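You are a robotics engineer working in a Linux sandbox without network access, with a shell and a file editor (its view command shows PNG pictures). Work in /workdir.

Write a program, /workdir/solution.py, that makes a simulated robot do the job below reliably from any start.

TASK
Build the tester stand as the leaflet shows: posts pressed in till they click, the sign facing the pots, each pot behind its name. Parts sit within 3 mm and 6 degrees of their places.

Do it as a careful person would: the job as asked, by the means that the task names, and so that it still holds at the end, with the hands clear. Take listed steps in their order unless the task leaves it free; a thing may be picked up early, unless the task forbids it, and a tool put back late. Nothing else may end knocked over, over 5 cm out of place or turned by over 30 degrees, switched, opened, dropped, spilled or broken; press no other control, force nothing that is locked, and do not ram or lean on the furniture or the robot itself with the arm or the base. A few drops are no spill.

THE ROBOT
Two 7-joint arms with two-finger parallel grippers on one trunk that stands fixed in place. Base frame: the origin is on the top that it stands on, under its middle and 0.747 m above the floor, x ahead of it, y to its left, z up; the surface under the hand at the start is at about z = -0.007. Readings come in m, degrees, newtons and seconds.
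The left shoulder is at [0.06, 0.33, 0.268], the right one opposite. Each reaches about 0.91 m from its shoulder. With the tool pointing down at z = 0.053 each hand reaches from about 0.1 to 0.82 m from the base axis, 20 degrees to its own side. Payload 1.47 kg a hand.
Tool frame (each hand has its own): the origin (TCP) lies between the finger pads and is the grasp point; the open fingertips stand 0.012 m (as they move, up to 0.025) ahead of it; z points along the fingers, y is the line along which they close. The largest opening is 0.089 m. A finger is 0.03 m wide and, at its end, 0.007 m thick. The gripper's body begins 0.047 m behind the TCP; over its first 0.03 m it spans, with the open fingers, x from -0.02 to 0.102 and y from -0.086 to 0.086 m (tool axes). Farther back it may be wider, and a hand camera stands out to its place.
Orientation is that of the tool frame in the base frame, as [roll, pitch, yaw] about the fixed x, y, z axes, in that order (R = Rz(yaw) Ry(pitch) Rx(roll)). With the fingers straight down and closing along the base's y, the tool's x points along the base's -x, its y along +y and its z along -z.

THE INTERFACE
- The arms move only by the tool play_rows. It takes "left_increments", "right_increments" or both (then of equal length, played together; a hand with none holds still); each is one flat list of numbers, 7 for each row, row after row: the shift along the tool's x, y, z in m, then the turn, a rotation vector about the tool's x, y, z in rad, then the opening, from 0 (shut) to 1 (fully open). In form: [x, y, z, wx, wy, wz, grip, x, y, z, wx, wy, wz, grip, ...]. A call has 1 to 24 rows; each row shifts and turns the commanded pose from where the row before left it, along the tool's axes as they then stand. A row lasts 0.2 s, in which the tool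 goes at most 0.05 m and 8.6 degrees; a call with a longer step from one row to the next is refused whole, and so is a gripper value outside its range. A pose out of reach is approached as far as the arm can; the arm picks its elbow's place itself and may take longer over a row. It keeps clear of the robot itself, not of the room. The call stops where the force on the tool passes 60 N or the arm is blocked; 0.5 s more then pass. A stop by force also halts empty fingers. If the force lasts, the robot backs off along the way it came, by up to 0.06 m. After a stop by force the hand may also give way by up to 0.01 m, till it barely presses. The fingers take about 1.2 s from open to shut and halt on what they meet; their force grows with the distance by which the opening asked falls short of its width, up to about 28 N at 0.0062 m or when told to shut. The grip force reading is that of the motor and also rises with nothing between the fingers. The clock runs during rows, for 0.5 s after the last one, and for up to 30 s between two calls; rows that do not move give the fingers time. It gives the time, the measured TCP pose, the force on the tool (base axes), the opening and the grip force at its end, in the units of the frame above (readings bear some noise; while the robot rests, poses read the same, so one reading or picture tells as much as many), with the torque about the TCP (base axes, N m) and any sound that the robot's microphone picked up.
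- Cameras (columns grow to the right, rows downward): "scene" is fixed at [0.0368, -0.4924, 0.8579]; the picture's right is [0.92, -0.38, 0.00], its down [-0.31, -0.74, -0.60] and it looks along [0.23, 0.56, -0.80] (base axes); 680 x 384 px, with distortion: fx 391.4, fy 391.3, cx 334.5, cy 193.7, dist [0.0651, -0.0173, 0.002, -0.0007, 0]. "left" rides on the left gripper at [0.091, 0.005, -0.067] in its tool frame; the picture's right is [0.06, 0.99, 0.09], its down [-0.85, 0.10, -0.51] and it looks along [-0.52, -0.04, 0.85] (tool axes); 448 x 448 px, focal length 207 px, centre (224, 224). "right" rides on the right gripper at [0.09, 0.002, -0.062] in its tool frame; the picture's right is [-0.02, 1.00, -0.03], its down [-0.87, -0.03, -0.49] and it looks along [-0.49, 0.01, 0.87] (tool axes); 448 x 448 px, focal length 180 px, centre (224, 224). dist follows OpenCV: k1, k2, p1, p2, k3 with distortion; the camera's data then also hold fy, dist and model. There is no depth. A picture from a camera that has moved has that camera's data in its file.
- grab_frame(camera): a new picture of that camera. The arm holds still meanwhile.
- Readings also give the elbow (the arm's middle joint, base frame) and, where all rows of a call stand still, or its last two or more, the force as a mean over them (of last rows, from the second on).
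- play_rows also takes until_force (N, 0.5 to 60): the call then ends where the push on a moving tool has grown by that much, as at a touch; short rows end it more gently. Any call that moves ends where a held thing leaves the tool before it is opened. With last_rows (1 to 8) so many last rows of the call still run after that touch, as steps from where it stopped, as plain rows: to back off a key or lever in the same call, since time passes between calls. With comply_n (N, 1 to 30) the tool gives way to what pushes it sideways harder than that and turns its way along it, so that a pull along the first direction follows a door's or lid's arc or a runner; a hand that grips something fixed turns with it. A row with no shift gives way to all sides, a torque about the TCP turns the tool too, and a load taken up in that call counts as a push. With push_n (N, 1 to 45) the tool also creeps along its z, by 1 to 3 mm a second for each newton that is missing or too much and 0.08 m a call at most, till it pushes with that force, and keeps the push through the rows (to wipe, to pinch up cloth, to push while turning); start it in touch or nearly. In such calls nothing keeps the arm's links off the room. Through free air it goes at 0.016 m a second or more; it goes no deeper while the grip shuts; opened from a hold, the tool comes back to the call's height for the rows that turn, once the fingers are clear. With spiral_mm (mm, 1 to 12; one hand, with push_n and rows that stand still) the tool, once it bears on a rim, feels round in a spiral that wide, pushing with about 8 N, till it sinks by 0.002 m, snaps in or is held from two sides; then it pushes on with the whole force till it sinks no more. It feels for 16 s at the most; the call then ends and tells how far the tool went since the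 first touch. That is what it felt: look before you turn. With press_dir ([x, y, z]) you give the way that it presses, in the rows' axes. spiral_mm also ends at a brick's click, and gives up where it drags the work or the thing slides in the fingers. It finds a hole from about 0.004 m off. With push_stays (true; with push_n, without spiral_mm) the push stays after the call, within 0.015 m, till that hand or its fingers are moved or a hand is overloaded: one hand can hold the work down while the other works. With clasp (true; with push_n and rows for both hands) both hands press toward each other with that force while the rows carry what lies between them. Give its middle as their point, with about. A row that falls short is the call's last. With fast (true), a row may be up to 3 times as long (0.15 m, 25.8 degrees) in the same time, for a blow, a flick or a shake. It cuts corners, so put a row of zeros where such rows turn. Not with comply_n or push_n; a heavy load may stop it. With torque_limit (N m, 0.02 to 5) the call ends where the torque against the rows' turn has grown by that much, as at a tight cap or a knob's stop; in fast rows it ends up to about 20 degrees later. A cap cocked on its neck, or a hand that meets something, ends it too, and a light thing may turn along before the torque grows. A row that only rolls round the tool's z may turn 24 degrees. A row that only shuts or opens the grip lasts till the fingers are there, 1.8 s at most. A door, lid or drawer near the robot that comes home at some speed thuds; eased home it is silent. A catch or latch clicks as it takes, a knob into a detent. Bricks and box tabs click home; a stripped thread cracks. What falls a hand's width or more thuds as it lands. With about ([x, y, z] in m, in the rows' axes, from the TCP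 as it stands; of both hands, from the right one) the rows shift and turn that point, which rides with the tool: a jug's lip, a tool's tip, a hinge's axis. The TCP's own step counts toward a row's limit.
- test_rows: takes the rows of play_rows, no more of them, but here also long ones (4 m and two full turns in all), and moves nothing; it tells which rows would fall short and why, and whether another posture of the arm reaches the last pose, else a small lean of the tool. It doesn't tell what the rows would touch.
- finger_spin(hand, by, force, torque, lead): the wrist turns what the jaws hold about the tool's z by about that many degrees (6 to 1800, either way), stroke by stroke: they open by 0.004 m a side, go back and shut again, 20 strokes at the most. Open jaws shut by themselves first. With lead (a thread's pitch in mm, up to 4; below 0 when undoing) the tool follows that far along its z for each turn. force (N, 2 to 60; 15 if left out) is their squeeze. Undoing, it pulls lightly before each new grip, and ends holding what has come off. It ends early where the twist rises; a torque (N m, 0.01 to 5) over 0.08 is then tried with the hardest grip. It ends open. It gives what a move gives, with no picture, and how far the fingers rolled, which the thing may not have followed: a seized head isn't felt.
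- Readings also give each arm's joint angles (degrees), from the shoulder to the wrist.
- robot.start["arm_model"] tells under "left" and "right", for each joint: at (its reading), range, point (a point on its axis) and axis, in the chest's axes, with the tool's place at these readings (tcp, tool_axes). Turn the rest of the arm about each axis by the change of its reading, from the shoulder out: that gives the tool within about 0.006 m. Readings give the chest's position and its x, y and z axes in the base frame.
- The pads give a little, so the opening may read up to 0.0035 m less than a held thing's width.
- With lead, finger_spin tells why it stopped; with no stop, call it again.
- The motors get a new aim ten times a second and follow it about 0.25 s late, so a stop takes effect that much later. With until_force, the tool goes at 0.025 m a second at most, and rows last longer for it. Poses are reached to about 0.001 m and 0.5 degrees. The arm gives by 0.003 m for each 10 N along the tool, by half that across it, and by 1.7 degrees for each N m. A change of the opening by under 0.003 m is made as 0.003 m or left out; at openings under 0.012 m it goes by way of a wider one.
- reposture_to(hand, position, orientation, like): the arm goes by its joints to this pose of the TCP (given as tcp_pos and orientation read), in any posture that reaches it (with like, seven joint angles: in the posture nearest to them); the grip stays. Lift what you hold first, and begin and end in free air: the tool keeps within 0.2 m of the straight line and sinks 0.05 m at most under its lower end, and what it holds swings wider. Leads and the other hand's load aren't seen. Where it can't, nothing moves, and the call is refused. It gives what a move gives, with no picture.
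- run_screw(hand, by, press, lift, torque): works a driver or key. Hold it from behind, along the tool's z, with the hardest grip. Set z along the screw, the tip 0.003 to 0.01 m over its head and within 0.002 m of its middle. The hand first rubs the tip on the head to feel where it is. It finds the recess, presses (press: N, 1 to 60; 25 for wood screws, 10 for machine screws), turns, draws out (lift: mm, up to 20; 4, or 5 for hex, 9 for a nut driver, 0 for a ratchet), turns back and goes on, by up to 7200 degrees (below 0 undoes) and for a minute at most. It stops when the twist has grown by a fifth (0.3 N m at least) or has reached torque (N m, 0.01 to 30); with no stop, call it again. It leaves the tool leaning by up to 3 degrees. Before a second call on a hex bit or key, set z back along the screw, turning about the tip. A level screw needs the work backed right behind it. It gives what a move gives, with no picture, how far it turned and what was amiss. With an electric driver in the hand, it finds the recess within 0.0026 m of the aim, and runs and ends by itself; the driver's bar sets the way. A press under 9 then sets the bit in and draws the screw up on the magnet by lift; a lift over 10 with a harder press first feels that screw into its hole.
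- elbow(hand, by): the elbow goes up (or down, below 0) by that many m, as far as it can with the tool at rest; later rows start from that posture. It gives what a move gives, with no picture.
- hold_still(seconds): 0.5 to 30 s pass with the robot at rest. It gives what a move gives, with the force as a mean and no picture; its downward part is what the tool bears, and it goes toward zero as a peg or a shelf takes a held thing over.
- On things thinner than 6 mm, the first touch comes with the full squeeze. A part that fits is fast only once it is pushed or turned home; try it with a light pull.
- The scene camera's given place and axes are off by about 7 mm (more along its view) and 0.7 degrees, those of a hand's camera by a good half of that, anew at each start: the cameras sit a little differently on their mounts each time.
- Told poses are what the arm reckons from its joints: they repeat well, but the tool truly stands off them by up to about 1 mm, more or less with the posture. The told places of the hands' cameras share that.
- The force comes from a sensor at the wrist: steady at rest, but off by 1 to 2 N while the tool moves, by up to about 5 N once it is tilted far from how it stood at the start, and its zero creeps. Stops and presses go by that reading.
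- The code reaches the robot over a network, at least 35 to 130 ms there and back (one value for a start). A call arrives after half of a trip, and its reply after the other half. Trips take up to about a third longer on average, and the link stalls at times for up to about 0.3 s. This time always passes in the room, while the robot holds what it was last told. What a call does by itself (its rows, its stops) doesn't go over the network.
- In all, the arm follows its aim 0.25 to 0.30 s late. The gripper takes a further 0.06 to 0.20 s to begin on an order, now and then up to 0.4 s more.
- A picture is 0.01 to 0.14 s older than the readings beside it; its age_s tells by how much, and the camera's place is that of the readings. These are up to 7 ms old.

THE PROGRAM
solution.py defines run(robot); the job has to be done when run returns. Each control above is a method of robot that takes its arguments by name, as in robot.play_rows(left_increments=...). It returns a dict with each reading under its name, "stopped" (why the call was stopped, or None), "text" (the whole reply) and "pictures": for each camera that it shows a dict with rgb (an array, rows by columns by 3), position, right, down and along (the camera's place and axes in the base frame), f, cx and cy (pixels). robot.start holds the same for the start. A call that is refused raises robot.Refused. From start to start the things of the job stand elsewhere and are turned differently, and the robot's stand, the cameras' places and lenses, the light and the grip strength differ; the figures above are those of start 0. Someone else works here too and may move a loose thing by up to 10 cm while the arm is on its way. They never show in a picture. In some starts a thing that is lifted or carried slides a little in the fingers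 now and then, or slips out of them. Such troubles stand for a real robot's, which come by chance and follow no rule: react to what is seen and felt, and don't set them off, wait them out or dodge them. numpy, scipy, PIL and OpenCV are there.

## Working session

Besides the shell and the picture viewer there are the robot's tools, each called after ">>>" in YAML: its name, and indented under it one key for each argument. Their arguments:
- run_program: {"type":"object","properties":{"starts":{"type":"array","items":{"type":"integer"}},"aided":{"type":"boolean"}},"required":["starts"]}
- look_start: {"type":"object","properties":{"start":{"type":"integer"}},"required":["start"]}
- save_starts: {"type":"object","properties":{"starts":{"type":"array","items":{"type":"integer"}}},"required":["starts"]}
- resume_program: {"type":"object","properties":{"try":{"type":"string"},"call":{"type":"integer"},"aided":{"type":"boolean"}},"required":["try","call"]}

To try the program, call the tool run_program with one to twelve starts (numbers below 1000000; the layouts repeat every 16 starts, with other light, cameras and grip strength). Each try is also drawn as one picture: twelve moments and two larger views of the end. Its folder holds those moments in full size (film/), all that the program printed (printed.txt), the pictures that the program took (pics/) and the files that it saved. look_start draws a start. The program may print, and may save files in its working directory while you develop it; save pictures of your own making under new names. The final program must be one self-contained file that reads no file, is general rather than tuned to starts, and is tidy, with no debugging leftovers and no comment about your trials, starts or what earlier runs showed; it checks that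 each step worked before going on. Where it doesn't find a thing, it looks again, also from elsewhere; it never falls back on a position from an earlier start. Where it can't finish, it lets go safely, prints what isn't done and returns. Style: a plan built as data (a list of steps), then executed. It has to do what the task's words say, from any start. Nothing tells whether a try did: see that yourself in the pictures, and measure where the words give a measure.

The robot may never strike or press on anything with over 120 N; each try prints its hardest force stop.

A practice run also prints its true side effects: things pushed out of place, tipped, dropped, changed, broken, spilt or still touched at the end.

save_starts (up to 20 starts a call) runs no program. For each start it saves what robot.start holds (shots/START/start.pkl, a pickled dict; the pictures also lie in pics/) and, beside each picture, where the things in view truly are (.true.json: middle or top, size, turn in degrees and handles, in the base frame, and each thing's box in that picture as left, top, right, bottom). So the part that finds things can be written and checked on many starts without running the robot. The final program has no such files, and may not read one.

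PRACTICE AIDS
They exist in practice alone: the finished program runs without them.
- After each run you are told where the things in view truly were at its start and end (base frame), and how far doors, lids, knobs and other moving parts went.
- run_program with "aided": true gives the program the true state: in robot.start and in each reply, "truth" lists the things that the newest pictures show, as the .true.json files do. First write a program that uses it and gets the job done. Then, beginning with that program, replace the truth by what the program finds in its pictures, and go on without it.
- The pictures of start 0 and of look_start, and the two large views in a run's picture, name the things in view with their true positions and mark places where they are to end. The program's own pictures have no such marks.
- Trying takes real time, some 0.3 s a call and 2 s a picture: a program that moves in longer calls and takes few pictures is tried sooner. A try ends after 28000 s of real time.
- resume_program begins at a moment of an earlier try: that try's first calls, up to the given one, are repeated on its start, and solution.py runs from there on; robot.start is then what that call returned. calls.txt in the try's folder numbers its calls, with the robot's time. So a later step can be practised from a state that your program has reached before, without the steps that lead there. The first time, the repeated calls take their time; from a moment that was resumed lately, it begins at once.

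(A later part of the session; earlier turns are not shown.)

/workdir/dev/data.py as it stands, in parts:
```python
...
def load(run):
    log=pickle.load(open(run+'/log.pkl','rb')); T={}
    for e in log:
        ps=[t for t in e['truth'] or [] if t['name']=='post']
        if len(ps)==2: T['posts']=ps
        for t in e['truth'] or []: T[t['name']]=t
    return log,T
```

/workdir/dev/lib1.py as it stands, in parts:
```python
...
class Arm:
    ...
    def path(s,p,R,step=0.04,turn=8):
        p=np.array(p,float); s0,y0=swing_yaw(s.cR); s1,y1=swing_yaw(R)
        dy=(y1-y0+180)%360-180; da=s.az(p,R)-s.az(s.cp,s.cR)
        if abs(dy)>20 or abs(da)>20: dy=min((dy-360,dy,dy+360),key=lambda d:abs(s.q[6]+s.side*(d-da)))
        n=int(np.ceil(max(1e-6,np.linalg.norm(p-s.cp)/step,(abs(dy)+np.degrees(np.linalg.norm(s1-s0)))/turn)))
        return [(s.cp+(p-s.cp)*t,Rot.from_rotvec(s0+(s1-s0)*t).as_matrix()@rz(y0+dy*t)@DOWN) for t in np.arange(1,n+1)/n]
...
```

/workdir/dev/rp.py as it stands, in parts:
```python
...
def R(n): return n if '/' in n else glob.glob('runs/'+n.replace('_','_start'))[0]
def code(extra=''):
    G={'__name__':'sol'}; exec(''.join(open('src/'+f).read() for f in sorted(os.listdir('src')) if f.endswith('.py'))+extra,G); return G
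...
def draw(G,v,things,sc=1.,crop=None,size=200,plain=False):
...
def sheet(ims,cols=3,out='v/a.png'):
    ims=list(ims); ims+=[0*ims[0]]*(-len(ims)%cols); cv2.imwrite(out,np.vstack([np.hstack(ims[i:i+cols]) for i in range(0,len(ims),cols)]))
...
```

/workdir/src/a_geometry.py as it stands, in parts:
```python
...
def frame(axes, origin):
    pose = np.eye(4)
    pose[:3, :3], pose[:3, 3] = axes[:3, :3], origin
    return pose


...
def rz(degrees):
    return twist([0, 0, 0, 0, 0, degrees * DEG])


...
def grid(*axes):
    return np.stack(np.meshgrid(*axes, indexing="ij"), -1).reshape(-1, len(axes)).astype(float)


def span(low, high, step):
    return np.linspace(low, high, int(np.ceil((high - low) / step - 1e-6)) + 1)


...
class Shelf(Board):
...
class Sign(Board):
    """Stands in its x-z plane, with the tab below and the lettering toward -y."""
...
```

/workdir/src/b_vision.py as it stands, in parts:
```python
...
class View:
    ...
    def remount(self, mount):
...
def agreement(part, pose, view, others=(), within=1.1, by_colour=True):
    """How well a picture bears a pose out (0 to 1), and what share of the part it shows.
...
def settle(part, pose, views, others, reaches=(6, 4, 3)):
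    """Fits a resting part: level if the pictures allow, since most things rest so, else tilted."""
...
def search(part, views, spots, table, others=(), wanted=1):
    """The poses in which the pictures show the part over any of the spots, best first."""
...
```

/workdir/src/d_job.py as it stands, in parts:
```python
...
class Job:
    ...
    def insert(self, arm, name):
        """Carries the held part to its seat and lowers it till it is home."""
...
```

>>> run_program:
  starts: [1,2,4,5,7,9,10,11,12,14,15,16]
  aided: true

```text
start 1: the program ran to its end; ended at 656 s after 445 calls; force stops 0; side effects: none; picture: runs/015_start1/film.png
truly, at the start (base frame, m): top shelf middle [0.145, 0.48, 0.013], turned -169.0 degrees; sign middle [0.307, 0.431, 0.037], turned 97.0 degrees; spatula cup middle [0.362, -0.192, 0.019], turned 146.0 degrees; lemongrass tester middle [0.3, -0.188, 0.016], turned 59.0 degrees; turmeric tester middle [0.279, -0.058, 0.016], turned -64.0 degrees; vanilla tester middle [0.282, -0.133, 0.016], turned -33.0 degrees; post middle [0.343, -0.053, 0.007], turned -117.0 degrees; post middle [0.378, -0.115, 0.037], turned -84.0 degrees; card pack middle [0.664, -0.138, 0.007], turned -97.0 degrees; ribbon reel middle [0.625, -0.245, 0.005], turned -95.0 degrees; tester pot tray middle [0.318, -0.121, 0.002], turned -84.0 degrees; tester stand leaflet middle [0.506, 0.186, 0.126], turned -85.0 degrees; tester board tray middle [0.247, 0.425, 0.001], turned -83.0 degrees; twine spool middle [0.73, -0.328, 0.031], turned -74.0 degrees; tester stand base middle [0.26, 0.137, 0.0], turned -83.0 degrees; face cloth middle [0.631, -0.074, 0.651], its own corners [[0.527, -0.103, 0.635], [0.634, -0.141, 0.636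], [0.75, -0.053, 0.684], [0.585, 0.028, 0.637]], 35% lying open
truly, at the end (base frame, m): top shelf middle [0.306, 0.142, 0.066], turned -84.0 degrees; sign middle [0.303, 0.172, 0.099], turned -84.0 degrees; spatula cup middle [0.312, 0.089, 0.072], turned 38.0 degrees; lemongrass tester middle [0.225, 0.208, 0.017], turned 174.0 degrees; turmeric tester middle [0.234, 0.134, 0.017], turned 100.0 degrees; vanilla tester middle [0.242, 0.059, 0.017], turned 112.0 degrees; post middle [0.316, 0.047, 0.034], turned 100.0 degrees; post middle [0.296, 0.237, 0.034], turned -66.0 degrees; tester board tray middle [0.248, 0.425, 0.001], turned -83.0 degrees
.....................................................................................
                                                                                                                                                                                                        
                                                                                                                                                                                                        
                                                                                                                                                                                                        
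                                                                                                                                                                                                        
                                                                                                                                                                                                        
                                                                                                                                                                                                        
                                                                                                                                                                                                        
                                                                                                                                                                                                        
                                                                                                                                                                                                        
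                                                                                                                                                                                                        
                                                                                                                                                                                                        
                                                                                                                                                                                                        
.

start 2: the program ran to its end; ended at 628 s after 458 calls; force stops 0; side effects: none; picture: runs/015_start2/film.png
truly, at the start (base frame, m): top shelf middle [0.153, 0.509, 0.016], turned 14.0 degrees; sign middle [0.319, 0.501, 0.046], turned 98.0 degrees; spatula cup middle [0.268, -0.049, 0.027], turned 118.0 degrees; lemongrass tester middle [0.254, -0.201, 0.024], turned 159.0 degrees; turmeric tester middle [0.251, -0.12, 0.024], turned 72.0 degrees; vanilla tester middle [0.369, -0.195, 0.024], turned 58.0 degrees; post middle [0.367, -0.044, 0.046], turned -88.0 degrees; post middle [0.369, -0.112, 0.046], turned -85.0 degrees; tester stand leaflet middle [0.52, 0.179, 0.138], turned -84.0 degrees; tester pot tray middle [0.307, -0.115, 0.009], turned -88.0 degrees; tester board tray middle [0.257, 0.492, 0.008], turned -82.0 degrees; mailer bundle middle [0.555, 0.586, 0.021], turned -73.0 degrees; tester stand base middle [0.254, 0.149, 0.007], turned -84.0 degrees; ribbon reel middle [0.584, -0.242, 0.013], turned -55.0 degrees; card pack middle [0.666, -0.11, 0.014], turned -94.0 degrees
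truly, at the end (base frame, m): top shelf middle [0.302, 0.155, 0.076], turned -84.0 degrees; sign middle [0.299, 0.187, 0.11], turned -84.0 degrees; spatula cup middle [0.308, 0.101, 0.082], turned 48.0 degrees; lemongrass tester middle [0.219, 0.226, 0.025], turned -14.0 degrees; turmeric tester middle [0.226, 0.146, 0.025], turned -146.0 degrees; vanilla tester middle [0.235, 0.069, 0.025], turned -128.0 degrees; post middle [0.291, 0.253, 0.043], turned -60.0 degrees; post middle [0.312, 0.055, 0.043], turned -68.0 degrees; tester board tray middle [0.257, 0.492, 0.008], turned -82.0 degrees
.....................................................................................
                                                                                                                                                                                                        
                                                                                                                                                                                                        
                                                                                                                                                                                                        
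                                                                                                                                                                                                        
                                                                                                                                                                                                        
                                                                                                                                                                                                        
                                                                                                                                                                                                        
                                                                                                                                                                                                        
                                                                                                                                                                                                        
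                                                                                                                                                                                                        
                                                                                                                                                                                                        
                                                                                                                                                                                                        
.

start 4: the program ran to its end; ended at 670 s after 492 calls; force stops 0; side effects: none; picture: runs/015_start4/film.png
truly, at the start (base frame, m): top shelf middle [0.184, 0.501, 0.013], turned -163.0 degrees; sign middle [0.336, 0.459, 0.041], turned 90.0 degrees; spatula cup middle [0.31, -0.2, 0.021], turned 38.0 degrees; lemongrass tester middle [0.226, -0.128, 0.018], turned -162.0 degrees; turmeric tester middle [0.223, -0.069, 0.018], turned -102.0 degrees; vanilla tester middle [0.208, -0.22, 0.018], turned 159.0 degrees; post middle [0.33, -0.066, 0.041], turned -93.0 degrees; post middle [0.326, -0.135, 0.041], turned -93.0 degrees; tester stand leaflet middle [0.523, 0.158, 0.12], turned -89.0 degrees; tester pot tray middle [0.262, -0.132, 0.003], turned -93.0 degrees; tester stand base middle [0.242, 0.142, 0.001], turned -91.0 degrees; tester board tray middle [0.272, 0.46, 0.002], turned -90.0 degrees; card pack middle [0.588, -0.146, 0.009], turned -63.0 degrees; mould base middle [0.569, 0.138, 0.641], turned -91.0 degrees; ribbon reel middle [0.56, -0.277, 0.006], turned -120.0 degrees
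truly, at the end (base frame, m): top shelf middle [0.291, 0.141, 0.071], turned -90.0 degrees; sign middle [0.292, 0.173, 0.106], turned -91.0 degrees; spatula cup middle [0.291, 0.085, 0.078], turned -167.0 degrees; lemongrass tester middle [0.216, 0.222, 0.019], turned -42.0 degrees; post middle [0.293, 0.243, 0.038], turned -62.0 degrees; tester board tray middle [0.272, 0.46, 0.002], turned -90.0 degrees
.....................................................................................
                                                                                                                                                                                                        
                                                                                                                                                                                                        
                                                                                                                                                                                                        
                                                                                                                                                                                                        
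                                                                                                                                                                                                        
                                                                                                                                                                                                        
                                                                                                                                                                                                        
                                                                                                                                                                                                        
                                                                                                                                                                                                        
                                                                                                                                                                                                        
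                                                                                                                                                                                                        
                                                                                                                                                                                                        
.

start 5: the program did not end by itself; ended at 378 s after 251 calls; force stops 0; side effects: none; picture: runs/015_start5/film.png
truly, at the start (base frame, m): top shelf middle [0.199, 0.371, 0.018], turned -93.0 degrees; sign middle [0.305, 0.366, 0.04], turned 87.0 degrees; spatula cup middle [0.158, -0.23, 0.023], turned 149.0 degrees; lemongrass tester middle [0.17, -0.109, 0.02], turned 128.0 degrees; turmeric tester middle [0.183, -0.178, 0.02], turned -149.0 degrees; vanilla tester middle [0.275, -0.237, 0.02], turned -175.0 degrees; post middle [0.281, -0.129, 0.036], turned -157.0 degrees; post middle [0.274, -0.167, 0.04], turned -21.0 degrees; tester stand leaflet middle [0.49, 0.09, 0.124], turned -86.0 degrees; card pack middle [0.547, -0.204, 0.012], turned -130.0 degrees; ribbon reel middle [0.512, -0.343, 0.01], turned -92.0 degrees; twine spool middle [0.554, -0.447, 0.042], turned -112.0 degrees; tester stand base middle [0.213, 0.083, 0.005], turned -93.0 degrees; tester pot tray middle [0.216, -0.165, 0.006], turned -92.0 degrees; tester board tray middle [0.247, 0.369, 0.005], turned -93.0 degrees; mailer bundle middle [0.598, 0.465, 0.017], turned -91.0 degrees
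truly, at the end (base frame, m): top shelf middle [0.258, 0.081, 0.067], turned -93.0 degrees; sign middle [0.305, 0.366, 0.04], turned 87.0 degrees; spatula cup middle [0.158, -0.23, 0.023], turned 149.0 degrees; lemongrass tester middle [0.17, -0.109, 0.02], turned 128.0 degrees; turmeric tester middle [0.183, -0.178, 0.02], turned -149.0 degrees; vanilla tester middle [0.274, -0.237, 0.02], turned -175.0 degrees; post middle [0.253, -0.01, 0.038], turned -139.0 degrees; post middle [0.261, 0.172, 0.038], turned -24.0 degrees; tester board tray middle [0.247, 0.369, 0.005], turned -93.0 degrees; mailer bundle middle [0.598, 0.465, 0.017], turned -91.0 degrees
yaw 0.0 tilt 0.0 q0.78 ERR [-0.9 -0.3 -0.5] tyaw -21.0 ttilt 0
78|132  choose right [273.1 -167.3 58.2] yaw -111 tilt 0 cost 0.1 open 37 
85|146   lower 51.2 went 51.1 F [0.1 0.2 0.0]
88|148  picked v25 open 21.1/21.1
96|158   hold v27+0 [262.2 171.3 82.3] yaw -113 tilt 0 slid [0.0 0.0 0.0] 0.0 ERR [-1.0 -0.1 -0.5] tyaw -23.0 ttilt 0 mytilt 0.1
99|163   lower 27.3 went 15.8 F [0.0 0.0 0.7]
108|177 inspect left post v30 OFF [-0.5 -0.5 0.7] yaw 160.1 tilt 0.0 q0.94 ERR [-0.4 -0.9 -1.3] tyaw -23.0 ttilt 0
113|187   lower 16.0 went 10.1 F [0.2 -0.2 0.4]
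120|195   heard snap
120|195   push went [0.1 -0.2 -1.3] F [-0.8 -1.7 16.2]
130|211 inspect right post v33 [280.3 -129.5 34.8] yaw 0.0 tilt 0.0 q0.80 ERR [-0.7 -0.5 -1.2] tyaw -157.0 ttilt 0
130|211  choose right [280.3 -129.5 53.5] yaw -140 tilt 0 cost 0.2 open 37 
137|223   lower 49.8 went 49.1 F [-0.1 -0.1 -0.1]
140|225  picked v36 open 20.8/21.1
145|229   host True [-1.1 -0.1 0.0]
146|229   hold v38+0 [253.2 -12.3 82.8] yaw -123 tilt 0 slid [0.0 0.0 0.0] 0.0 ERR [-0.7 -0.1 -1.7] tyaw -140.0 ttilt 0 mytilt 0.1
149|235   lower 26.4 went 14.7 F [0.2 0.2 -0.3]
158|249 inspect right post v41 OFF [-0.2 0.8 1.1] yaw -150.0 tilt 0.0 q0.89 ERR [-0.4 -0.4 -0.9] tyaw -140.0 ttilt 0
163|259   lower 16.0 went 10.8 F [0.4 0.2 0.4]
168|265   heard snap
168|265   push went [0.2 0.1 -1.1] F [-0.2 -1.5 14.7]
183|288 inspect shelf v44 [199.8 371.0 16.8] yaw -92.7 tilt 0.0 q0.97 ERR [0.8 0.0 -1.2] tyaw -93.0 ttilt 0
183|288  choose left [203.6 449.9 36.8] yaw -93 tilt 16 cost 0.5 open 66 
191|300   lower 45.0 went 44.9 F [0.1 -0.4 0.0]
194|302  picked v47 open 49.9/49.9
195|304   stopped stopped in row 5 (left hand): the held thing left the tool; the commanded pose is now the measured one
the left arm stopped: stopped in row 5 (left hand): the held thing left the tool; the commanded pose is now the measured one; looking again
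211|327 inspect shelf v53 [200.4 371.5 16.9] yaw -92.5 tilt 0.0 q0.98 ERR [0.4 -0.5 -1.1] tyaw -93.0 ttilt 0
211|327  choose left [203.9 450.4 36.9] yaw -93 tilt 16 cost 0.5 open 66 
219|338   lower 44.8 went 44.5 F [0.5 -0.6 0.3]
222|340  picked v56 open 49.9/49.9
229|348   host True [1.7 0.4 -0.0]
230|348   hold v58+0 [259.0 159.3 113.1] yaw -92 tilt 16 slid [-0.0 0.0 0.0] 0.0 ERR [0.6 -0.1 -1.1] tyaw -93.0 ttilt 0 mytilt 0.1
233|354   lower 26.1 went 15.6 F [0.4 0.0 0.4]
242|366 inspect shelf v61 OFF [0.0 0.4 -0.4] yaw -0.1 tilt 0.0 q0.88 ERR [-0.0 -0.2 -0.6] tyaw -93.0 ttilt 0
251|378   LOST sign v64

start 7: the program ran to its end; ended at 435 s after 293 calls; force stops 0; side effects: none; picture: runs/015_start7/film.png
truly, at the start (base frame, m): top shelf middle [0.242, 0.44, 0.014], turned -150.0 degrees; sign middle [0.391, 0.368, 0.035], turned 84.0 degrees; spatula cup middle [0.268, -0.113, 0.019], turned 22.0 degrees; lemongrass tester middle [0.257, -0.172, 0.017], turned -97.0 degrees; turmeric tester middle [0.252, -0.255, 0.017], turned -150.0 degrees; vanilla tester middle [0.333, -0.238, 0.017], turned -121.0 degrees; post middle [0.333, -0.107, 0.032], turned -120.0 degrees; post middle [0.381, -0.17, 0.01], turned -178.0 degrees; tester stand leaflet middle [0.553, 0.045, 0.124], turned -91.0 degrees; tester pot tray middle [0.296, -0.18, 0.003], turned -95.0 degrees; tester stand base middle [0.273, 0.086, 0.002], turned -94.0 degrees; tester board tray middle [0.319, 0.38, 0.002], turned -96.0 degrees; ribbon reel middle [0.56, -0.343, 0.008], turned -123.0 degrees; card pack middle [0.619, -0.249, 0.01], turned -109.0 degrees; mailer bundle middle [0.632, 0.439, 0.015], turned -78.0 degrees
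truly, at the end (base frame, m): top shelf middle [0.242, 0.44, 0.014], turned -150.0 degrees; sign middle [0.391, 0.368, 0.035], turned 84.0 degrees; spatula cup middle [0.268, -0.113, 0.019], turned 22.0 degrees; lemongrass tester middle [0.257, -0.172, 0.017], turned -97.0 degrees; turmeric tester middle [0.251, -0.255, 0.017], turned -150.0 degrees; vanilla tester middle [0.333, -0.238, 0.017], turned -121.0 degrees; post middle [0.323, 0.173, 0.034], turned -93.0 degrees; post middle [0.442, -0.001, 0.004], turned 1.0 degrees; tester stand leaflet middle [0.553, 0.045, 0.124], turned -91.0 degrees; tester stand base middle [0.273, 0.085, 0.002], turned -94.0 degrees; tester pot tray middle [0.296, -0.18, 0.003], turned -95.0 degrees; card pack middle [0.619, -0.249, 0.01], turned -109.0 degrees; ribbon reel middle [0.56, -0.343, 0.008], turned -123.0 degrees; tester board tray middle [0.319, 0.38, 0.002], turned -96.0 degrees
.....................................................................................
                                                                                                                                                                                                        
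                                                                                                                                                                                                        
                                                                                                                                                                                                        
                                                                                                                                                                                                        
                                                                                                                                                                                                        
                                                                                                                                                                                                        
                                                                                                                                                                                                        
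                                                                                                                                                                                                        
                                                                                                                                                                                                        
                                                                                                                                                                                                        
                                                                                                                                                                                                        
                                                                                                                                                                                                        
.

start 9: the program ran to its end; ended at 638 s after 456 calls; force stops 0; side effects: none; picture: runs/015_start9/film.png
truly, at the start (base frame, m): top shelf middle [0.216, 0.446, 0.016], turned -86.0 degrees; sign middle [0.317, 0.388, 0.038], turned 94.0 degrees; spatula cup middle [0.275, -0.242, 0.02], turned 105.0 degrees; lemongrass tester middle [0.355, -0.252, 0.018], turned 87.0 degrees; turmeric tester middle [0.267, -0.096, 0.018], turned -147.0 degrees; vanilla tester middle [0.247, -0.179, 0.018], turned -25.0 degrees; post middle [0.357, -0.139, 0.033], turned 112.0 degrees; post middle [0.363, -0.173, 0.038], turned -67.0 degrees; tester stand leaflet middle [0.528, 0.108, 0.134], turned -89.0 degrees; tester pot tray middle [0.305, -0.174,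 0.004], turned -90.0 degrees; card pack middle [0.632, -0.186, 0.011], turned -96.0 degrees; ribbon reel middle [0.592, -0.303, 0.007], turned -34.0 degrees; twine spool middle [0.604, -0.411, 0.035], turned -105.0 degrees; tester stand base middle [0.247, 0.076, 0.002], turned -86.0 degrees; tester board tray middle [0.259, 0.384, 0.003], turned -86.0 degrees; mailer bundle middle [0.585, 0.499, 0.017], turned -84.0 degrees
truly, at the end (base frame, m): top shelf middle [0.292, 0.079, 0.065], turned -86.0 degrees; sign middle [0.29, 0.108, 0.097], turned -87.0 degrees; spatula cup middle [0.295, 0.028, 0.072], turned -1.0 degrees; lemongrass tester middle [0.217, 0.147, 0.019], turned -96.0 degrees; turmeric tester middle [0.222, 0.075, 0.019], turned 72.0 degrees; vanilla tester middle [0.227, 0.002, 0.019], turned 123.0 degrees; post middle [0.286, 0.17, 0.035], turned 73.0 degrees; post middle [0.298, -0.013, 0.035], turned -54.0 degrees; tester board tray middle [0.259, 0.384, 0.003], turned -86.0 degrees
.....................................................................................
                                                                                                                                                                                                        
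                                                                                                                                                                                                        
                                                                                                                                                                                                        
                                                                                                                                                                                                        
                                                                                                                                                                                                        
                                                                                                                                                                                                        
                                                                                                                                                                                                        
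                                                                                                                                                                                                        
                                                                                                                                                                                                        
                                                                                                                                                                                                        
                                                                                                                                                                                                        
                                                                                                                                                                                                        
.

start 10: the program ran to its end; ended at 819 s after 591 calls; force stops 0; side effects: none; picture: runs/015_start10/film.png
truly, at the start (base frame, m): top shelf middle [0.157, 0.533, 0.014], turned -34.0 degrees; sign middle [0.29, 0.491, 0.039], turned 95.0 degrees; spatula cup middle [0.238, -0.008, 0.02], turned -18.0 degrees; lemongrass tester middle [0.253, -0.156, 0.017], turned 105.0 degrees; turmeric tester middle [0.233, -0.088, 0.017], turned -58.0 degrees; vanilla tester middle [0.368, -0.112, 0.017], turned -105.0 degrees; post middle [0.349, -0.018, 0.008], turned 105.0 degrees; post middle [0.352, -0.058, 0.039], turned -80.0 degrees; tester board tray middle [0.227, 0.485, 0.001], turned -85.0 degrees; card pack middle [0.629, -0.049, 0.007],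 turned -77.0 degrees; tester stand leaflet middle [0.514, 0.25, 0.131], turned -85.0 degrees; tester pot tray middle [0.29, -0.069, 0.002], turned -80.0 degrees; ribbon reel middle [0.593, -0.18, 0.004], turned -31.0 degrees; tester stand base middle [0.234, 0.198, 0.0], turned -85.0 degrees; twine spool middle [0.688, -0.25, 0.031], turned -60.0 degrees; mailer bundle middle [0.56, 0.629, 0.013], turned -83.0 degrees
truly, at the end (base frame, m): top shelf middle [0.287, 0.202, 0.069], turned -84.0 degrees; sign middle [0.284, 0.234, 0.104], turned -84.0 degrees; spatula cup middle [0.292, 0.147, 0.076], turned -107.0 degrees; lemongrass tester middle [0.164, 0.23, 0.031], turned -14.0 degrees; turmeric tester middle [0.233, -0.088, 0.017], turned -58.0 degrees; vanilla tester middle [0.368, -0.112, 0.017], turned -105.0 degrees; post middle [0.297, 0.102, 0.036], turned -46.0 degrees; post middle [0.277, 0.301, 0.036], turned -66.0 degrees; tester board tray middle [0.227, 0.485, 0.001], turned -85.0 degrees; ribbon reel middle [0.593, -0.18, 0.004], turned -31.0 degrees; twine spool middle [0.688, -0.25, 0.031], turned -60.0 degrees
.....................................................................................
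                                                                                                                                                                                                        
                                                                                                                                                                                                        
                                                                                                                                                                                                        
                                                                                                                                                                                                        
                                                                                                                                                                                                        
                                                                                                                                                                                                        
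                                                                                                                                                                                                        
                                                                                                                                                                                                        
                                                                                                                                                                                                        
                                                                                                                                                                                                        
                                                                                                                                                                                                        
                                                                                                                                                                                                        
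.

start 11: the program did not end by itself; ended at 79 s after 58 calls; force stops 0; side effects: none; picture: runs/015_start11/film.png
truly, at the start (base frame, m): top shelf middle [0.211, 0.341, 0.021], turned 110.0 degrees; sign middle [0.31, 0.289, 0.044], turned 95.0 degrees; spatula cup middle [0.197, -0.229, 0.026], turned -2.0 degrees; turmeric tester middle [0.196, -0.308, 0.023], turned -57.0 degrees; vanilla tester middle [0.333, -0.367, 0.023], turned -168.0 degrees; post middle [0.317, -0.23, 0.044], turned -87.0 degrees; post middle [0.32, -0.296, 0.044], turned 133.0 degrees; tester stand leaflet middle [0.498, -0.01, 0.142], turned -92.0 degrees; ribbon reel middle [0.522, -0.408, 0.012], turned -106.0 degrees; twine spool middle [0.639, -0.505, 0.043], turned -65.0 degrees; card pack middle [0.604, -0.313, 0.015], turned -96.0 degrees; tester pot tray middle [0.26, -0.298, 0.008], turned -87.0 degrees; tester stand base middle [0.224, -0.025, 0.007], turned -89.0 degrees; tester board tray middle [0.25, 0.284, 0.007], turned -85.0 degrees; mailer bundle middle [0.571, 0.394, 0.07], turned -97.0 degrees
truly, at the end (base frame, m): top shelf middle [0.211, 0.341, 0.021], turned 110.0 degrees; sign middle [0.31, 0.289, 0.044], turned 95.0 degrees; spatula cup middle [0.197, -0.229, 0.026], turned -2.0 degrees; lemongrass tester middle [0.223, -0.381, 0.023], turned 2.0 degrees; turmeric tester middle [0.196, -0.308, 0.023], turned -57.0 degrees; vanilla tester middle [0.333, -0.367, 0.023], turned -168.0 degrees; post middle [0.317, -0.23, 0.044], turned -87.0 degrees; post middle [0.32, -0.296, 0.044], turned 133.0 degrees; tester board tray middle [0.25, 0.284, 0.007], turned -85.0 degrees; tester stand base middle [0.224, -0.025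, 0.007], turned -89.0 degrees; tester stand leaflet middle [0.498, -0.01, 0.142], turned -92.0 degrees; mailer bundle middle [0.571, 0.394, 0.07], turned -97.0 degrees
50|67 calibrated base [223.4 -24.5 6.1] yaw -88.8 tilt 0.0 s 1.0051 ERR [-0.6 0.5 -0.9] tyaw -89.0 ttilt 0

start 12: the program ran to its end; ended at 686 s after 499 calls; force stops 0; side effects: none; picture: runs/015_start12/film.png
truly, at the start (base frame, m): top shelf middle [0.268, 0.36, 0.013], turned 103.0 degrees; sign middle [0.391, 0.283, 0.034], turned 86.0 degrees; spatula cup middle [0.253, -0.175, 0.017], turned 135.0 degrees; lemongrass tester middle [0.264, -0.257, 0.015], turned -104.0 degrees; turmeric tester middle [0.256, -0.315, 0.015], turned 49.0 degrees; vanilla tester middle [0.319, -0.334, 0.015], turned 145.0 degrees; post middle [0.334, -0.219, 0.029], turned -56.0 degrees; post middle [0.377, -0.246, 0.01], turned 135.0 degrees; tester stand leaflet middle [0.538, -0.013, 0.125], turned -93.0 degrees; card pack middle [0.645, -0.339, 0.008], turned -130.0 degrees; ribbon reel middle [0.59, -0.441, 0.005], turned -56.0 degrees; twine spool middle [0.66, -0.522, 0.031], turned -75.0 degrees; tester stand base middle [0.284, -0.008, 0.0], turned -93.0 degrees; tester board tray middle [0.335, 0.286, 0.0], turned -94.0 degrees; tester pot tray middle [0.295, -0.256, 0.001], turned -98.0 degrees; mailer bundle middle [0.671, 0.371, 0.013], turned -91.0 degrees
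truly, at the end (base frame, m): top shelf middle [0.327, -0.01, 0.06], turned -93.0 degrees; sign middle [0.329, 0.019, 0.091], turned -93.0 degrees; spatula cup middle [0.324, -0.058, 0.066], turned 37.0 degrees; lemongrass tester middle [0.263, 0.063, 0.016], turned 23.0 degrees; turmeric tester middle [0.259, -0.005, 0.016], turned -149.0 degrees; vanilla tester middle [0.257, -0.076, 0.016], turned -43.0 degrees; post middle [0.332, 0.078, 0.031], turned -19.0 degrees
.....................................................................................
                                                                                                                                                                                                        
                                                                                                                                                                                                        
                                                                                                                                                                                                        
                                                                                                                                                                                                        
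                                                                                                                                                                                                        
                                                                                                                                                                                                        
                                                                                                                                                                                                        
                                                                                                                                                                                                        
                                                                                                                                                                                                        
                                                                                                                                                                                                        
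                                                                                                                                                                                                        
                                                                                                                                                                                                        
.

start 14: the program ran to its end; ended at 593 s after 445 calls; force stops 0; side effects: none; picture: runs/015_start14/film.png
truly, at the start (base frame, m): top shelf middle [0.217, 0.299, 0.015], turned -86.0 degrees; sign middle [0.322, 0.306, 0.037], turned 94.0 degrees; spatula cup middle [0.381, -0.325, 0.019], turned -123.0 degrees; lemongrass tester middle [0.25, -0.332, 0.017], turned -161.0 degrees; turmeric tester middle [0.252, -0.26, 0.017], turned 133.0 degrees; vanilla tester middle [0.26, -0.204, 0.017], turned -50.0 degrees; post middle [0.362, -0.189, 0.037], turned -84.0 degrees; post middle [0.369, -0.251, 0.037], turned -84.0 degrees; tester stand leaflet middle [0.517, 0.019, 0.116], turned -90.0 degrees; tester stand base middle [0.266, 0.014, 0.001], turned -86.0 degrees; tester pot tray middle [0.312, -0.257, 0.003], turned -84.0 degrees; card pack middle [0.626, -0.238, 0.01], turned -54.0 degrees; ribbon reel middle [0.61, -0.376, 0.007], turned -101.0 degrees; tester board tray middle [0.264, 0.302, 0.002], turned -86.0 degrees
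truly, at the end (base frame, m): top shelf middle [0.31, 0.017, 0.064], turned -86.0 degrees; sign middle [0.309, 0.046, 0.095], turned -86.0 degrees; spatula cup middle [0.314, -0.033, 0.07], turned 150.0 degrees; lemongrass tester middle [0.236, 0.085, 0.018], turned 4.0 degrees; turmeric tester middle [0.241, 0.014, 0.018], turned -86.0 degrees; vanilla tester middle [0.246, -0.058, 0.018], turned 108.0 degrees; post middle [0.304, 0.108, 0.034], turned -69.0 degrees; post middle [0.317, -0.073, 0.034], turned -20.0 degrees
.....................................................................................
                                                                                                                                                                                                        
                                                                                                                                                                                                        
                                                                                                                                                                                                        
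                                                                                                                                                                                                        
                                                                                                                                                                                                        
                                                                                                                                                                                                        
                                                                                                                                                                                                        
                                                                                                                                                                                                        
                                                                                                                                                                                                        
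                                                                                                                                                                                                        
                                                                                                                                                                                                        
                                                                                                                                                                                                        
.

start 15: the program ran to its end; ended at 646 s after 476 calls; force stops 0; side effects: none; picture: runs/015_start15/film.png
truly, at the start (base frame, m): top shelf middle [0.198, 0.251, 0.015], turned -88.0 degrees; sign middle [0.337, 0.239, 0.038], turned 86.0 degrees; spatula cup middle [0.268, -0.378, 0.019], turned 92.0 degrees; lemongrass tester middle [0.23, -0.314, 0.017], turned 53.0 degrees; turmeric tester middle [0.218, -0.244, 0.017], turned 174.0 degrees; vanilla tester middle [0.341, -0.351, 0.017], turned 64.0 degrees; post middle [0.342, -0.229, 0.039], turned 111.0 degrees; post middle [0.348, -0.298, 0.039], turned -85.0 degrees; tester stand leaflet middle [0.511, -0.035, 0.126], turned -86.0 degrees; ribbon reel middle [0.566, -0.425, 0.005], turned -68.0 degrees; twine spool middle [0.626, -0.532, 0.036], turned -92.0 degrees; card pack middle [0.629, -0.314, 0.007], turned -95.0 degrees; tester pot tray middle [0.284, -0.303, 0.001], turned -85.0 degrees; tester stand base middle [0.242, -0.034, 0.0], turned -88.0 degrees; tester board tray middle [0.251, 0.253, 0.0], turned -88.0 degrees
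truly, at the end (base frame, m): top shelf middle [0.29, -0.031, 0.069], turned -88.0 degrees; sign middle [0.289, 0.001, 0.104], turned -88.0 degrees; spatula cup middle [0.291, -0.086, 0.076], turned 23.0 degrees; lemongrass tester middle [0.212, 0.047, 0.018], turned -156.0 degrees; turmeric tester middle [0.213, -0.035, 0.018], turned -43.0 degrees; vanilla tester middle [0.216, -0.113, 0.018], turned -98.0 degrees; post middle [0.286, 0.069, 0.036], turned 130.0 degrees; post middle [0.292, -0.132, 0.036], turned -98.0 degrees
.....................................................................................
                                                                                                                                                                                                        
                                                                                                                                                                                                        
                                                                                                                                                                                                        
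                                                                                                                                                                                                        
                                                                                                                                                                                                        
                                                                                                                                                                                                        
                                                                                                                                                                                                        
                                                                                                                                                                                                        
                                                                                                                                                                                                        
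                                                                                                                                                                                                        
                                                                                                                                                                                                        
                                                                                                                                                                                                        
.

start 16: the program ran to its end; ended at 631 s after 457 calls; force stops 0; side effects: none; picture: runs/015_start16/film.png
truly, at the start (base frame, m): top shelf middle [0.23, 0.391, 0.014], turned -102.0 degrees; sign middle [0.315, 0.327, 0.036], turned 95.0 degrees; spatula cup middle [0.274, -0.172, 0.019], turned 69.0 degrees; lemongrass tester middle [0.366, -0.281, 0.016], turned 27.0 degrees; turmeric tester middle [0.285, -0.299, 0.016], turned -152.0 degrees; vanilla tester middle [0.255, -0.235, 0.016], turned 177.0 degrees; post middle [0.36, -0.171, 0.036], turned -82.0 degrees; post middle [0.344, -0.223, 0.031], turned 10.0 degrees; tester stand leaflet middle [0.531, 0.034, 0.127], turned -81.0 degrees; tester stand base middle [0.248, 0.017, 0.001], turned -83.0 degrees; tester pot tray middle [0.313, -0.239, 0.003], turned -82.0 degrees; tester board tray middle [0.259, 0.322, 0.002], turned -85.0 degrees; card pack middle [0.655, -0.231, 0.008], turned -90.0 degrees; ribbon reel middle [0.665, -0.345, 0.008], turned -74.0 degrees; twine spool middle [0.659, -0.453, 0.039], turned -118.0 degrees
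truly, at the end (base frame, m): top shelf middle [0.288, 0.021, 0.063], turned -84.0 degrees; sign middle [0.285, 0.049, 0.094], turned -84.0 degrees; spatula cup middle [0.293, -0.028, 0.069], turned -46.0 degrees; lemongrass tester middle [0.212, 0.085, 0.017], turned -137.0 degrees; turmeric tester middle [0.22, 0.015, 0.017], turned 13.0 degrees; vanilla tester middle [0.227, -0.055, 0.017], turned -20.0 degrees; post middle [0.279, 0.111, 0.033], turned -47.0 degrees
.....................................................................................
                                                                                                                                                                                                        
                                                                                                                                                                                                        
                                                                                                                                                                                                        
                                                                                                                                                                                                        
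                                                                                                                                                                                                        
                                                                                                                                                                                                        
                                                                                                                                                                                                        
                                                                                                                                                                                                        
                                                                                                                                                                                                        
                                                                                                                                                                                                        
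                                                                                                                                                                                                        
                                                                                                                                                                                                        
.
```

```bash
cd /workdir; sed -i "s/; print('\\\\n'.join(\['.'\*150\]\*1+\[' '\*200\]\*12+\['.'\]))/; print('.'+' '*2600+'.')/" dev/hook.py; tail -1 dev/hook.py | cut -c100-; cat > dev/sum.sh <<'E'
#!/bin/sh
# dev/sum.sh 015 : oddities of each try
for d in runs/$1_start*; do echo "== ${d#runs/} $(grep -aE 'is built|end, cpu' $d/printed.txt | tr '\n' ' ' | sed 's/The tester stand is//')"; grep -avE 'inspect|choose [a-z]+ \[[^S]*$|picked|lower|push went|heard snap|slid \[-?0.0 -?0.0 -?0.0\]|missing \[\]|calibrated|host True|is built|end, cpu|^\.|^ *$|Not done|holder|stopped stopped' $d/printed.txt | sed -E 's/hold (v[0-9+]+) .* slid/hold \1 slid/; s/; the commanded pose is now the measured one//; s/tyaw [-0-9.]+ //' | cut -c1-140 | head -${2:-14}; done
E
chmod +x dev/sum.sh; dev/sum.sh 015; ls runs/015_start11; tail -n 2 runs/015_start11/calls.txt; dmesg 2>/dev/null | tail -n 3
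```

```text
l','wb')); print('.'+' '*2600+'.')
== 015_start1  built. 445|656 end, cpu 61 views 110 rss 742 
131|186   LOST right post v33
154|237   hold v38+1 slid [0.9 -0.0 0.2] 0.3 ERR [-0.5 0.7 0.0] ttilt 1 mytilt 0.2
262|388   hold v61+1 slid [1.4 -0.0 1.2] 0.3 ERR [-0.1 -0.6 -0.2] ttilt 0 mytilt 0.3
== 015_start10 587|819 end, cpu 74 views 155 rss 534 
103|140   hold v27+1 slid [0.6 0.1 1.4] 3.2 ERR [1.0 0.1 0.0] ttilt 0 mytilt 3.1
112|148   hold v30+1 slid [0.3 0.0 0.7] 0.9 ERR [1.2 -0.3 0.5] ttilt 3 mytilt 0.9
158|209   hold v41+1 slid [0.7 0.4 1.2] 2.8 ERR [1.0 -0.5 -0.3] ttilt 1 mytilt 2.8
196|264  choose right [377.9 -12.0 27.7] yaw 10 tilt 0 cost 2.2 open 39 STOPOVER [279.9 199.7 20.7] yaw 0.0 tilt 90.0
234|342 REFUSED reposture_to it found no way there; nothing moved
the left arm stopped: stopped in row 6 (left hand): the held thing left the tool; looking again
370|509   hold v90+1 slid [-0.4 0.0 1.6] 0.3 ERR [-0.4 0.1 0.1] ttilt 0 mytilt 0.3
428|593   hold v102+1 slid [-2.2 -2.7 0.8] 11.3 ERR [-0.0 -0.0 -0.9] ttilt 11 mytilt 11.3
the lemongrass pot can't be set down as it is held; looking again
475|671   heard thud
the right arm stopped: it fell short; looking from there
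the right arm stopped: it fell short; looking from there
the right arm stopped: it fell short; looking from there
483|677   LOST sign v115
== 015_start11 
== 015_start12  built. 499|686 end, cpu 46 views 121 rss 633 
155|217   hold v38+1 slid [-1.5 0.0 1.0] 0.6 ERR [-0.5 1.0 2.2] ttilt 179 mytilt 0.7
the left arm stopped: stopped in row 5 (left hand): the held thing left the tool; looking again
289|396   hold v70+1 slid [0.6 0.0 1.4] 0.2 ERR [0.1 0.0 -0.7] ttilt 0 mytilt 0.3
347|479   hold v82+1 slid [-1.8 -2.1 2.1] 9.9 ERR [-0.2 0.8 0.3] ttilt 10 mytilt 9.9
438|601   hold v105+1 slid [0.3 1.5 3.7] 2.2 ERR [0.8 -0.4 0.3] ttilt 2 mytilt 1.8
== 015_start14  built. 445|593 end, cpu 37 views 113 rss 548 
100|127   hold v27+1 slid [2.3 1.9 3.2] 3.2 ERR [1.1 2.6 1.2] ttilt 0 mytilt 3.0
166|217   hold v41+1 slid [-2.3 -0.0 1.9] 2.8 ERR [1.3 1.2 1.0] ttilt 0 mytilt 2.7
261|345   hold v64+1 slid [0.4 -0.0 0.0] 0.5 ERR [-0.3 -0.2 0.3] ttilt 0 mytilt 0.5
== 015_start15  built. 475|646 end, cpu 38 views 112 rss 548 
104|139   hold v27+1 slid [-0.0 0.0 0.4] 0.6 ERR [-0.0 -0.4 0.1] ttilt 0 mytilt 0.7
110|148 REFUSED reposture_to it found no way there; nothing moved
260|351   hold v61+1 slid [-1.0 -0.0 0.4] 0.1 ERR [-0.3 0.5 -1.0] ttilt 0 mytilt 0.2
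321|436   hold v73+1 slid [0.8 0.7 2.1] 8.9 ERR [0.3 -2.7 1.1] ttilt 10 mytilt 8.8
451|610   hold v107+1 slid [-0.0 -1.0 1.7] 1.6 ERR [-0.4 0.1 0.9] ttilt 0 mytilt 1.8
== 015_start16  built. 457|631 end, cpu 37 views 114 rss 547 
148|202   hold v38+1 slid [0.6 -3.8 3.9] 5.7 ERR [2.8 3.4 3.4] ttilt 0 mytilt 5.7
157|210   hold v41+1 slid [-0.0 0.2 -4.5] 4.4 ERR [2.8 2.6 -0.8] ttilt 4 mytilt 4.4
262|355   hold v64+1 slid [0.4 0.0 -0.1] 0.1 ERR [-0.2 -0.9 0.1] ttilt 0 mytilt 0.1
395|543   hold v98+1 slid [-0.2 -0.1 -0.0] 1.7 ERR [-0.9 0.4 -0.3] ttilt 0 mytilt 1.7
== 015_start2  built. 458|628 end, cpu 42 views 111 rss 647 
103|143   hold v27+1 slid [-0.0 -0.2 0.6] 0.3 ERR [0.7 0.5 1.0] ttilt 0 mytilt 0.2
256|352   hold v61+1 slid [0.3 -0.0 -3.2] 0.1 ERR [0.7 -0.6 0.2] ttilt 0 mytilt 0.2
313|433   hold v73+1 slid [0.2 0.2 1.0] 0.1 ERR [0.5 0.2 1.8] ttilt 0 mytilt 0.2
== 015_start4  built. 490|670 end, cpu 41 views 114 rss 497 
169|228   hold v40+1 slid [-0.6 0.3 1.8] 1.5 ERR [-0.1 0.5 0.7] ttilt 0 mytilt 1.3
280|377   hold v63+1 slid [0.8 -0.0 0.0] 0.1 ERR [0.2 -0.4 0.3] ttilt 0 mytilt 0.1
341|463   hold v75+1 slid [-0.4 -0.0 1.1] 1.1 ERR [-0.6 0.0 0.5] ttilt 0 mytilt 1.0
388|531 REFUSED reposture_to it found no way there; nothing moved
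389|534 REFUSED reposture_to it found no way there; nothing moved
the left arm stopped: it fell short
392|538   hold v87+1 slid [0.2 -0.3 0.4] 1.2 ERR [-0.4 0.4 -0.3] ttilt 0 mytilt 1.3
== 015_start5 
the left arm stopped: stopped in row 5 (left hand): the held thing left the tool; looking again
251|378   LOST sign v64
== 015_start7 293|435 end, cpu 105 views 72 rss 558 
72|89 survey right missing ['right post']
100|130   hold v27+1 slid [0.3 -1.8 2.4] 3.4 ERR [0.1 0.5 2.2] ttilt 0 mytilt 3.3
166|228   hold v39+1 slid [8.8 0.1 -3.4] 16.5 ERR [6.3 -5.4 -3.4] ttilt 179 mytilt 16.4
186|254   LOST right post v43
the fingers met something beside the right post; looking again
the fingers met something beside the right post; looking again
the fingers met something beside the right post; looking again
the fingers met something beside the right post; looking again
Stopped: no way was found to grip the right post.
== 015_start9  built. 456|638 end, cpu 52 views 119 rss 831 
235|312   hold v60+1 slid [-0.2 -0.0 1.2] 0.3 ERR [-0.3 0.1 1.0] ttilt 0 mytilt 0.6
the lemongrass pot has moved; looking again
320|436   LOST lemongrass pot v82
349|474   hold v90+1 slid [-0.0 0.6 4.5] 2.1 ERR [0.7 0.0 0.6] ttilt 1 mytilt 2.3
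387|535   heard thud
the right arm stopped: stopped (right hand): the held thing left the tool; looking again
433|603   hold v114+1 slid [0.2 -0.5 0.2] 1.3 ERR [-0.1 -0.1 0.6] ttilt 0 mytilt 1.3
calls.txt
film
film.png
pics
printed.txt
solution.py
57 79.1 s reposture_to
58 79.3 s grab_frame
```

```bash
cd /workdir && export OPENBLAS_NUM_THREADS=1 && cat >> dev/rp.py <<'E'
def disk_views(G,run,hand):
    "views of one hand rebuilt from pics/ (open fingers assumed), calibrated on the first seven"
    import json
    fs=sorted(glob.glob(R(run)+'/pics/*_%s.png'%hand),key=lambda f:int(os.path.basename(f).split('_')[0]))[1:]
    vs=[]
    for f in fs:
        p=json.load(open(f[:-3]+'json')); p['rgb']=cv2.imread(f)[...,::-1]
        cam=G['frame'](G['Rotation'].from_matrix(np.c_[p['right'],p['down'],p['along']]).as_matrix(),p['position'])
        M=G['frame'](G['Rotation'].from_matrix(np.c_[[0,1,0],[-.866,0,-.5],[-.5,0,.866]]).as_matrix(),(.09,0,-.065))
        vs.append(G['View'](p,cam@np.linalg.inv(M),.0887,np.eye(4)))
    s=list(G['refit_sightings']([(v,G['find_base'](v,G['Base'](1),.011,G['span'](.84,1.16,.02))) for v in vs[:7]])); c=G['solve_mount'](s)
    for v in vs: v.remount(c.mount)
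    return vs,c
E
python3 -c "
import sys,resource,time; sys.path.insert(0,'dev')
from rp import *
G=code(); globals().update(G)
rss=lambda:resource.getrusage(0).ru_maxrss//1000
print(rss())
ims=[]
for run,sl,c,yaw in (('015_11',slice(7,10),(.31,.289,.044),95),('015_5',slice(-3,None),(.305,.366,.04),87)):
    vs,cal=disk_views(G,run,'left'); vs=vs[sl]; print(rss())
    c=np.array(c); spots=c[:2]+grid(*[span(-.2,.2,.003)]*2); spots=spots[spots[:,0]>.06]
    sg=Sign(cal.scale); f=settle(sg,frame(rz(yaw),c),vs,()); print(f.score,[np.round(agreement(sg,f.pose,v),2).tolist()+[round(agreement(sg,f.pose,v,by_colour=False)[0],2)] for v in vs],flush=True)
    ims+=[draw(G,v,[(sg,f.pose)],.9) for v in vs]; sheet(ims,3)
    for part in (Shelf(cal.scale),sg):
        t=time.time(); f=search(part,vs,spots,cal.pose[2,3]-.009); print(type(part).__name__,[round(x.score,2) for x in f],rss(),time.time()-t,flush=True)
"
```

```text
99
223
0.798416018486023 [[0.82, 1.0, 0.82], [0.76, 1.0, 0.76], [0.82, 1.0, 0.82]]
Shelf [0.89] 390 0.9692285060882568
Sign [0.82, 0.55] 390 0.5431756973266602
390
0.718214904089443 [[0.0, 0.0, 0.0], [0.82, 1.0, 0.82], [0.58, 0.76, 0.58]]
Shelf [] 404 0.8463246822357178
Sign [0.72, 0.52, 0.51, 0.5, 0.49] 982 7.345341682434082
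```

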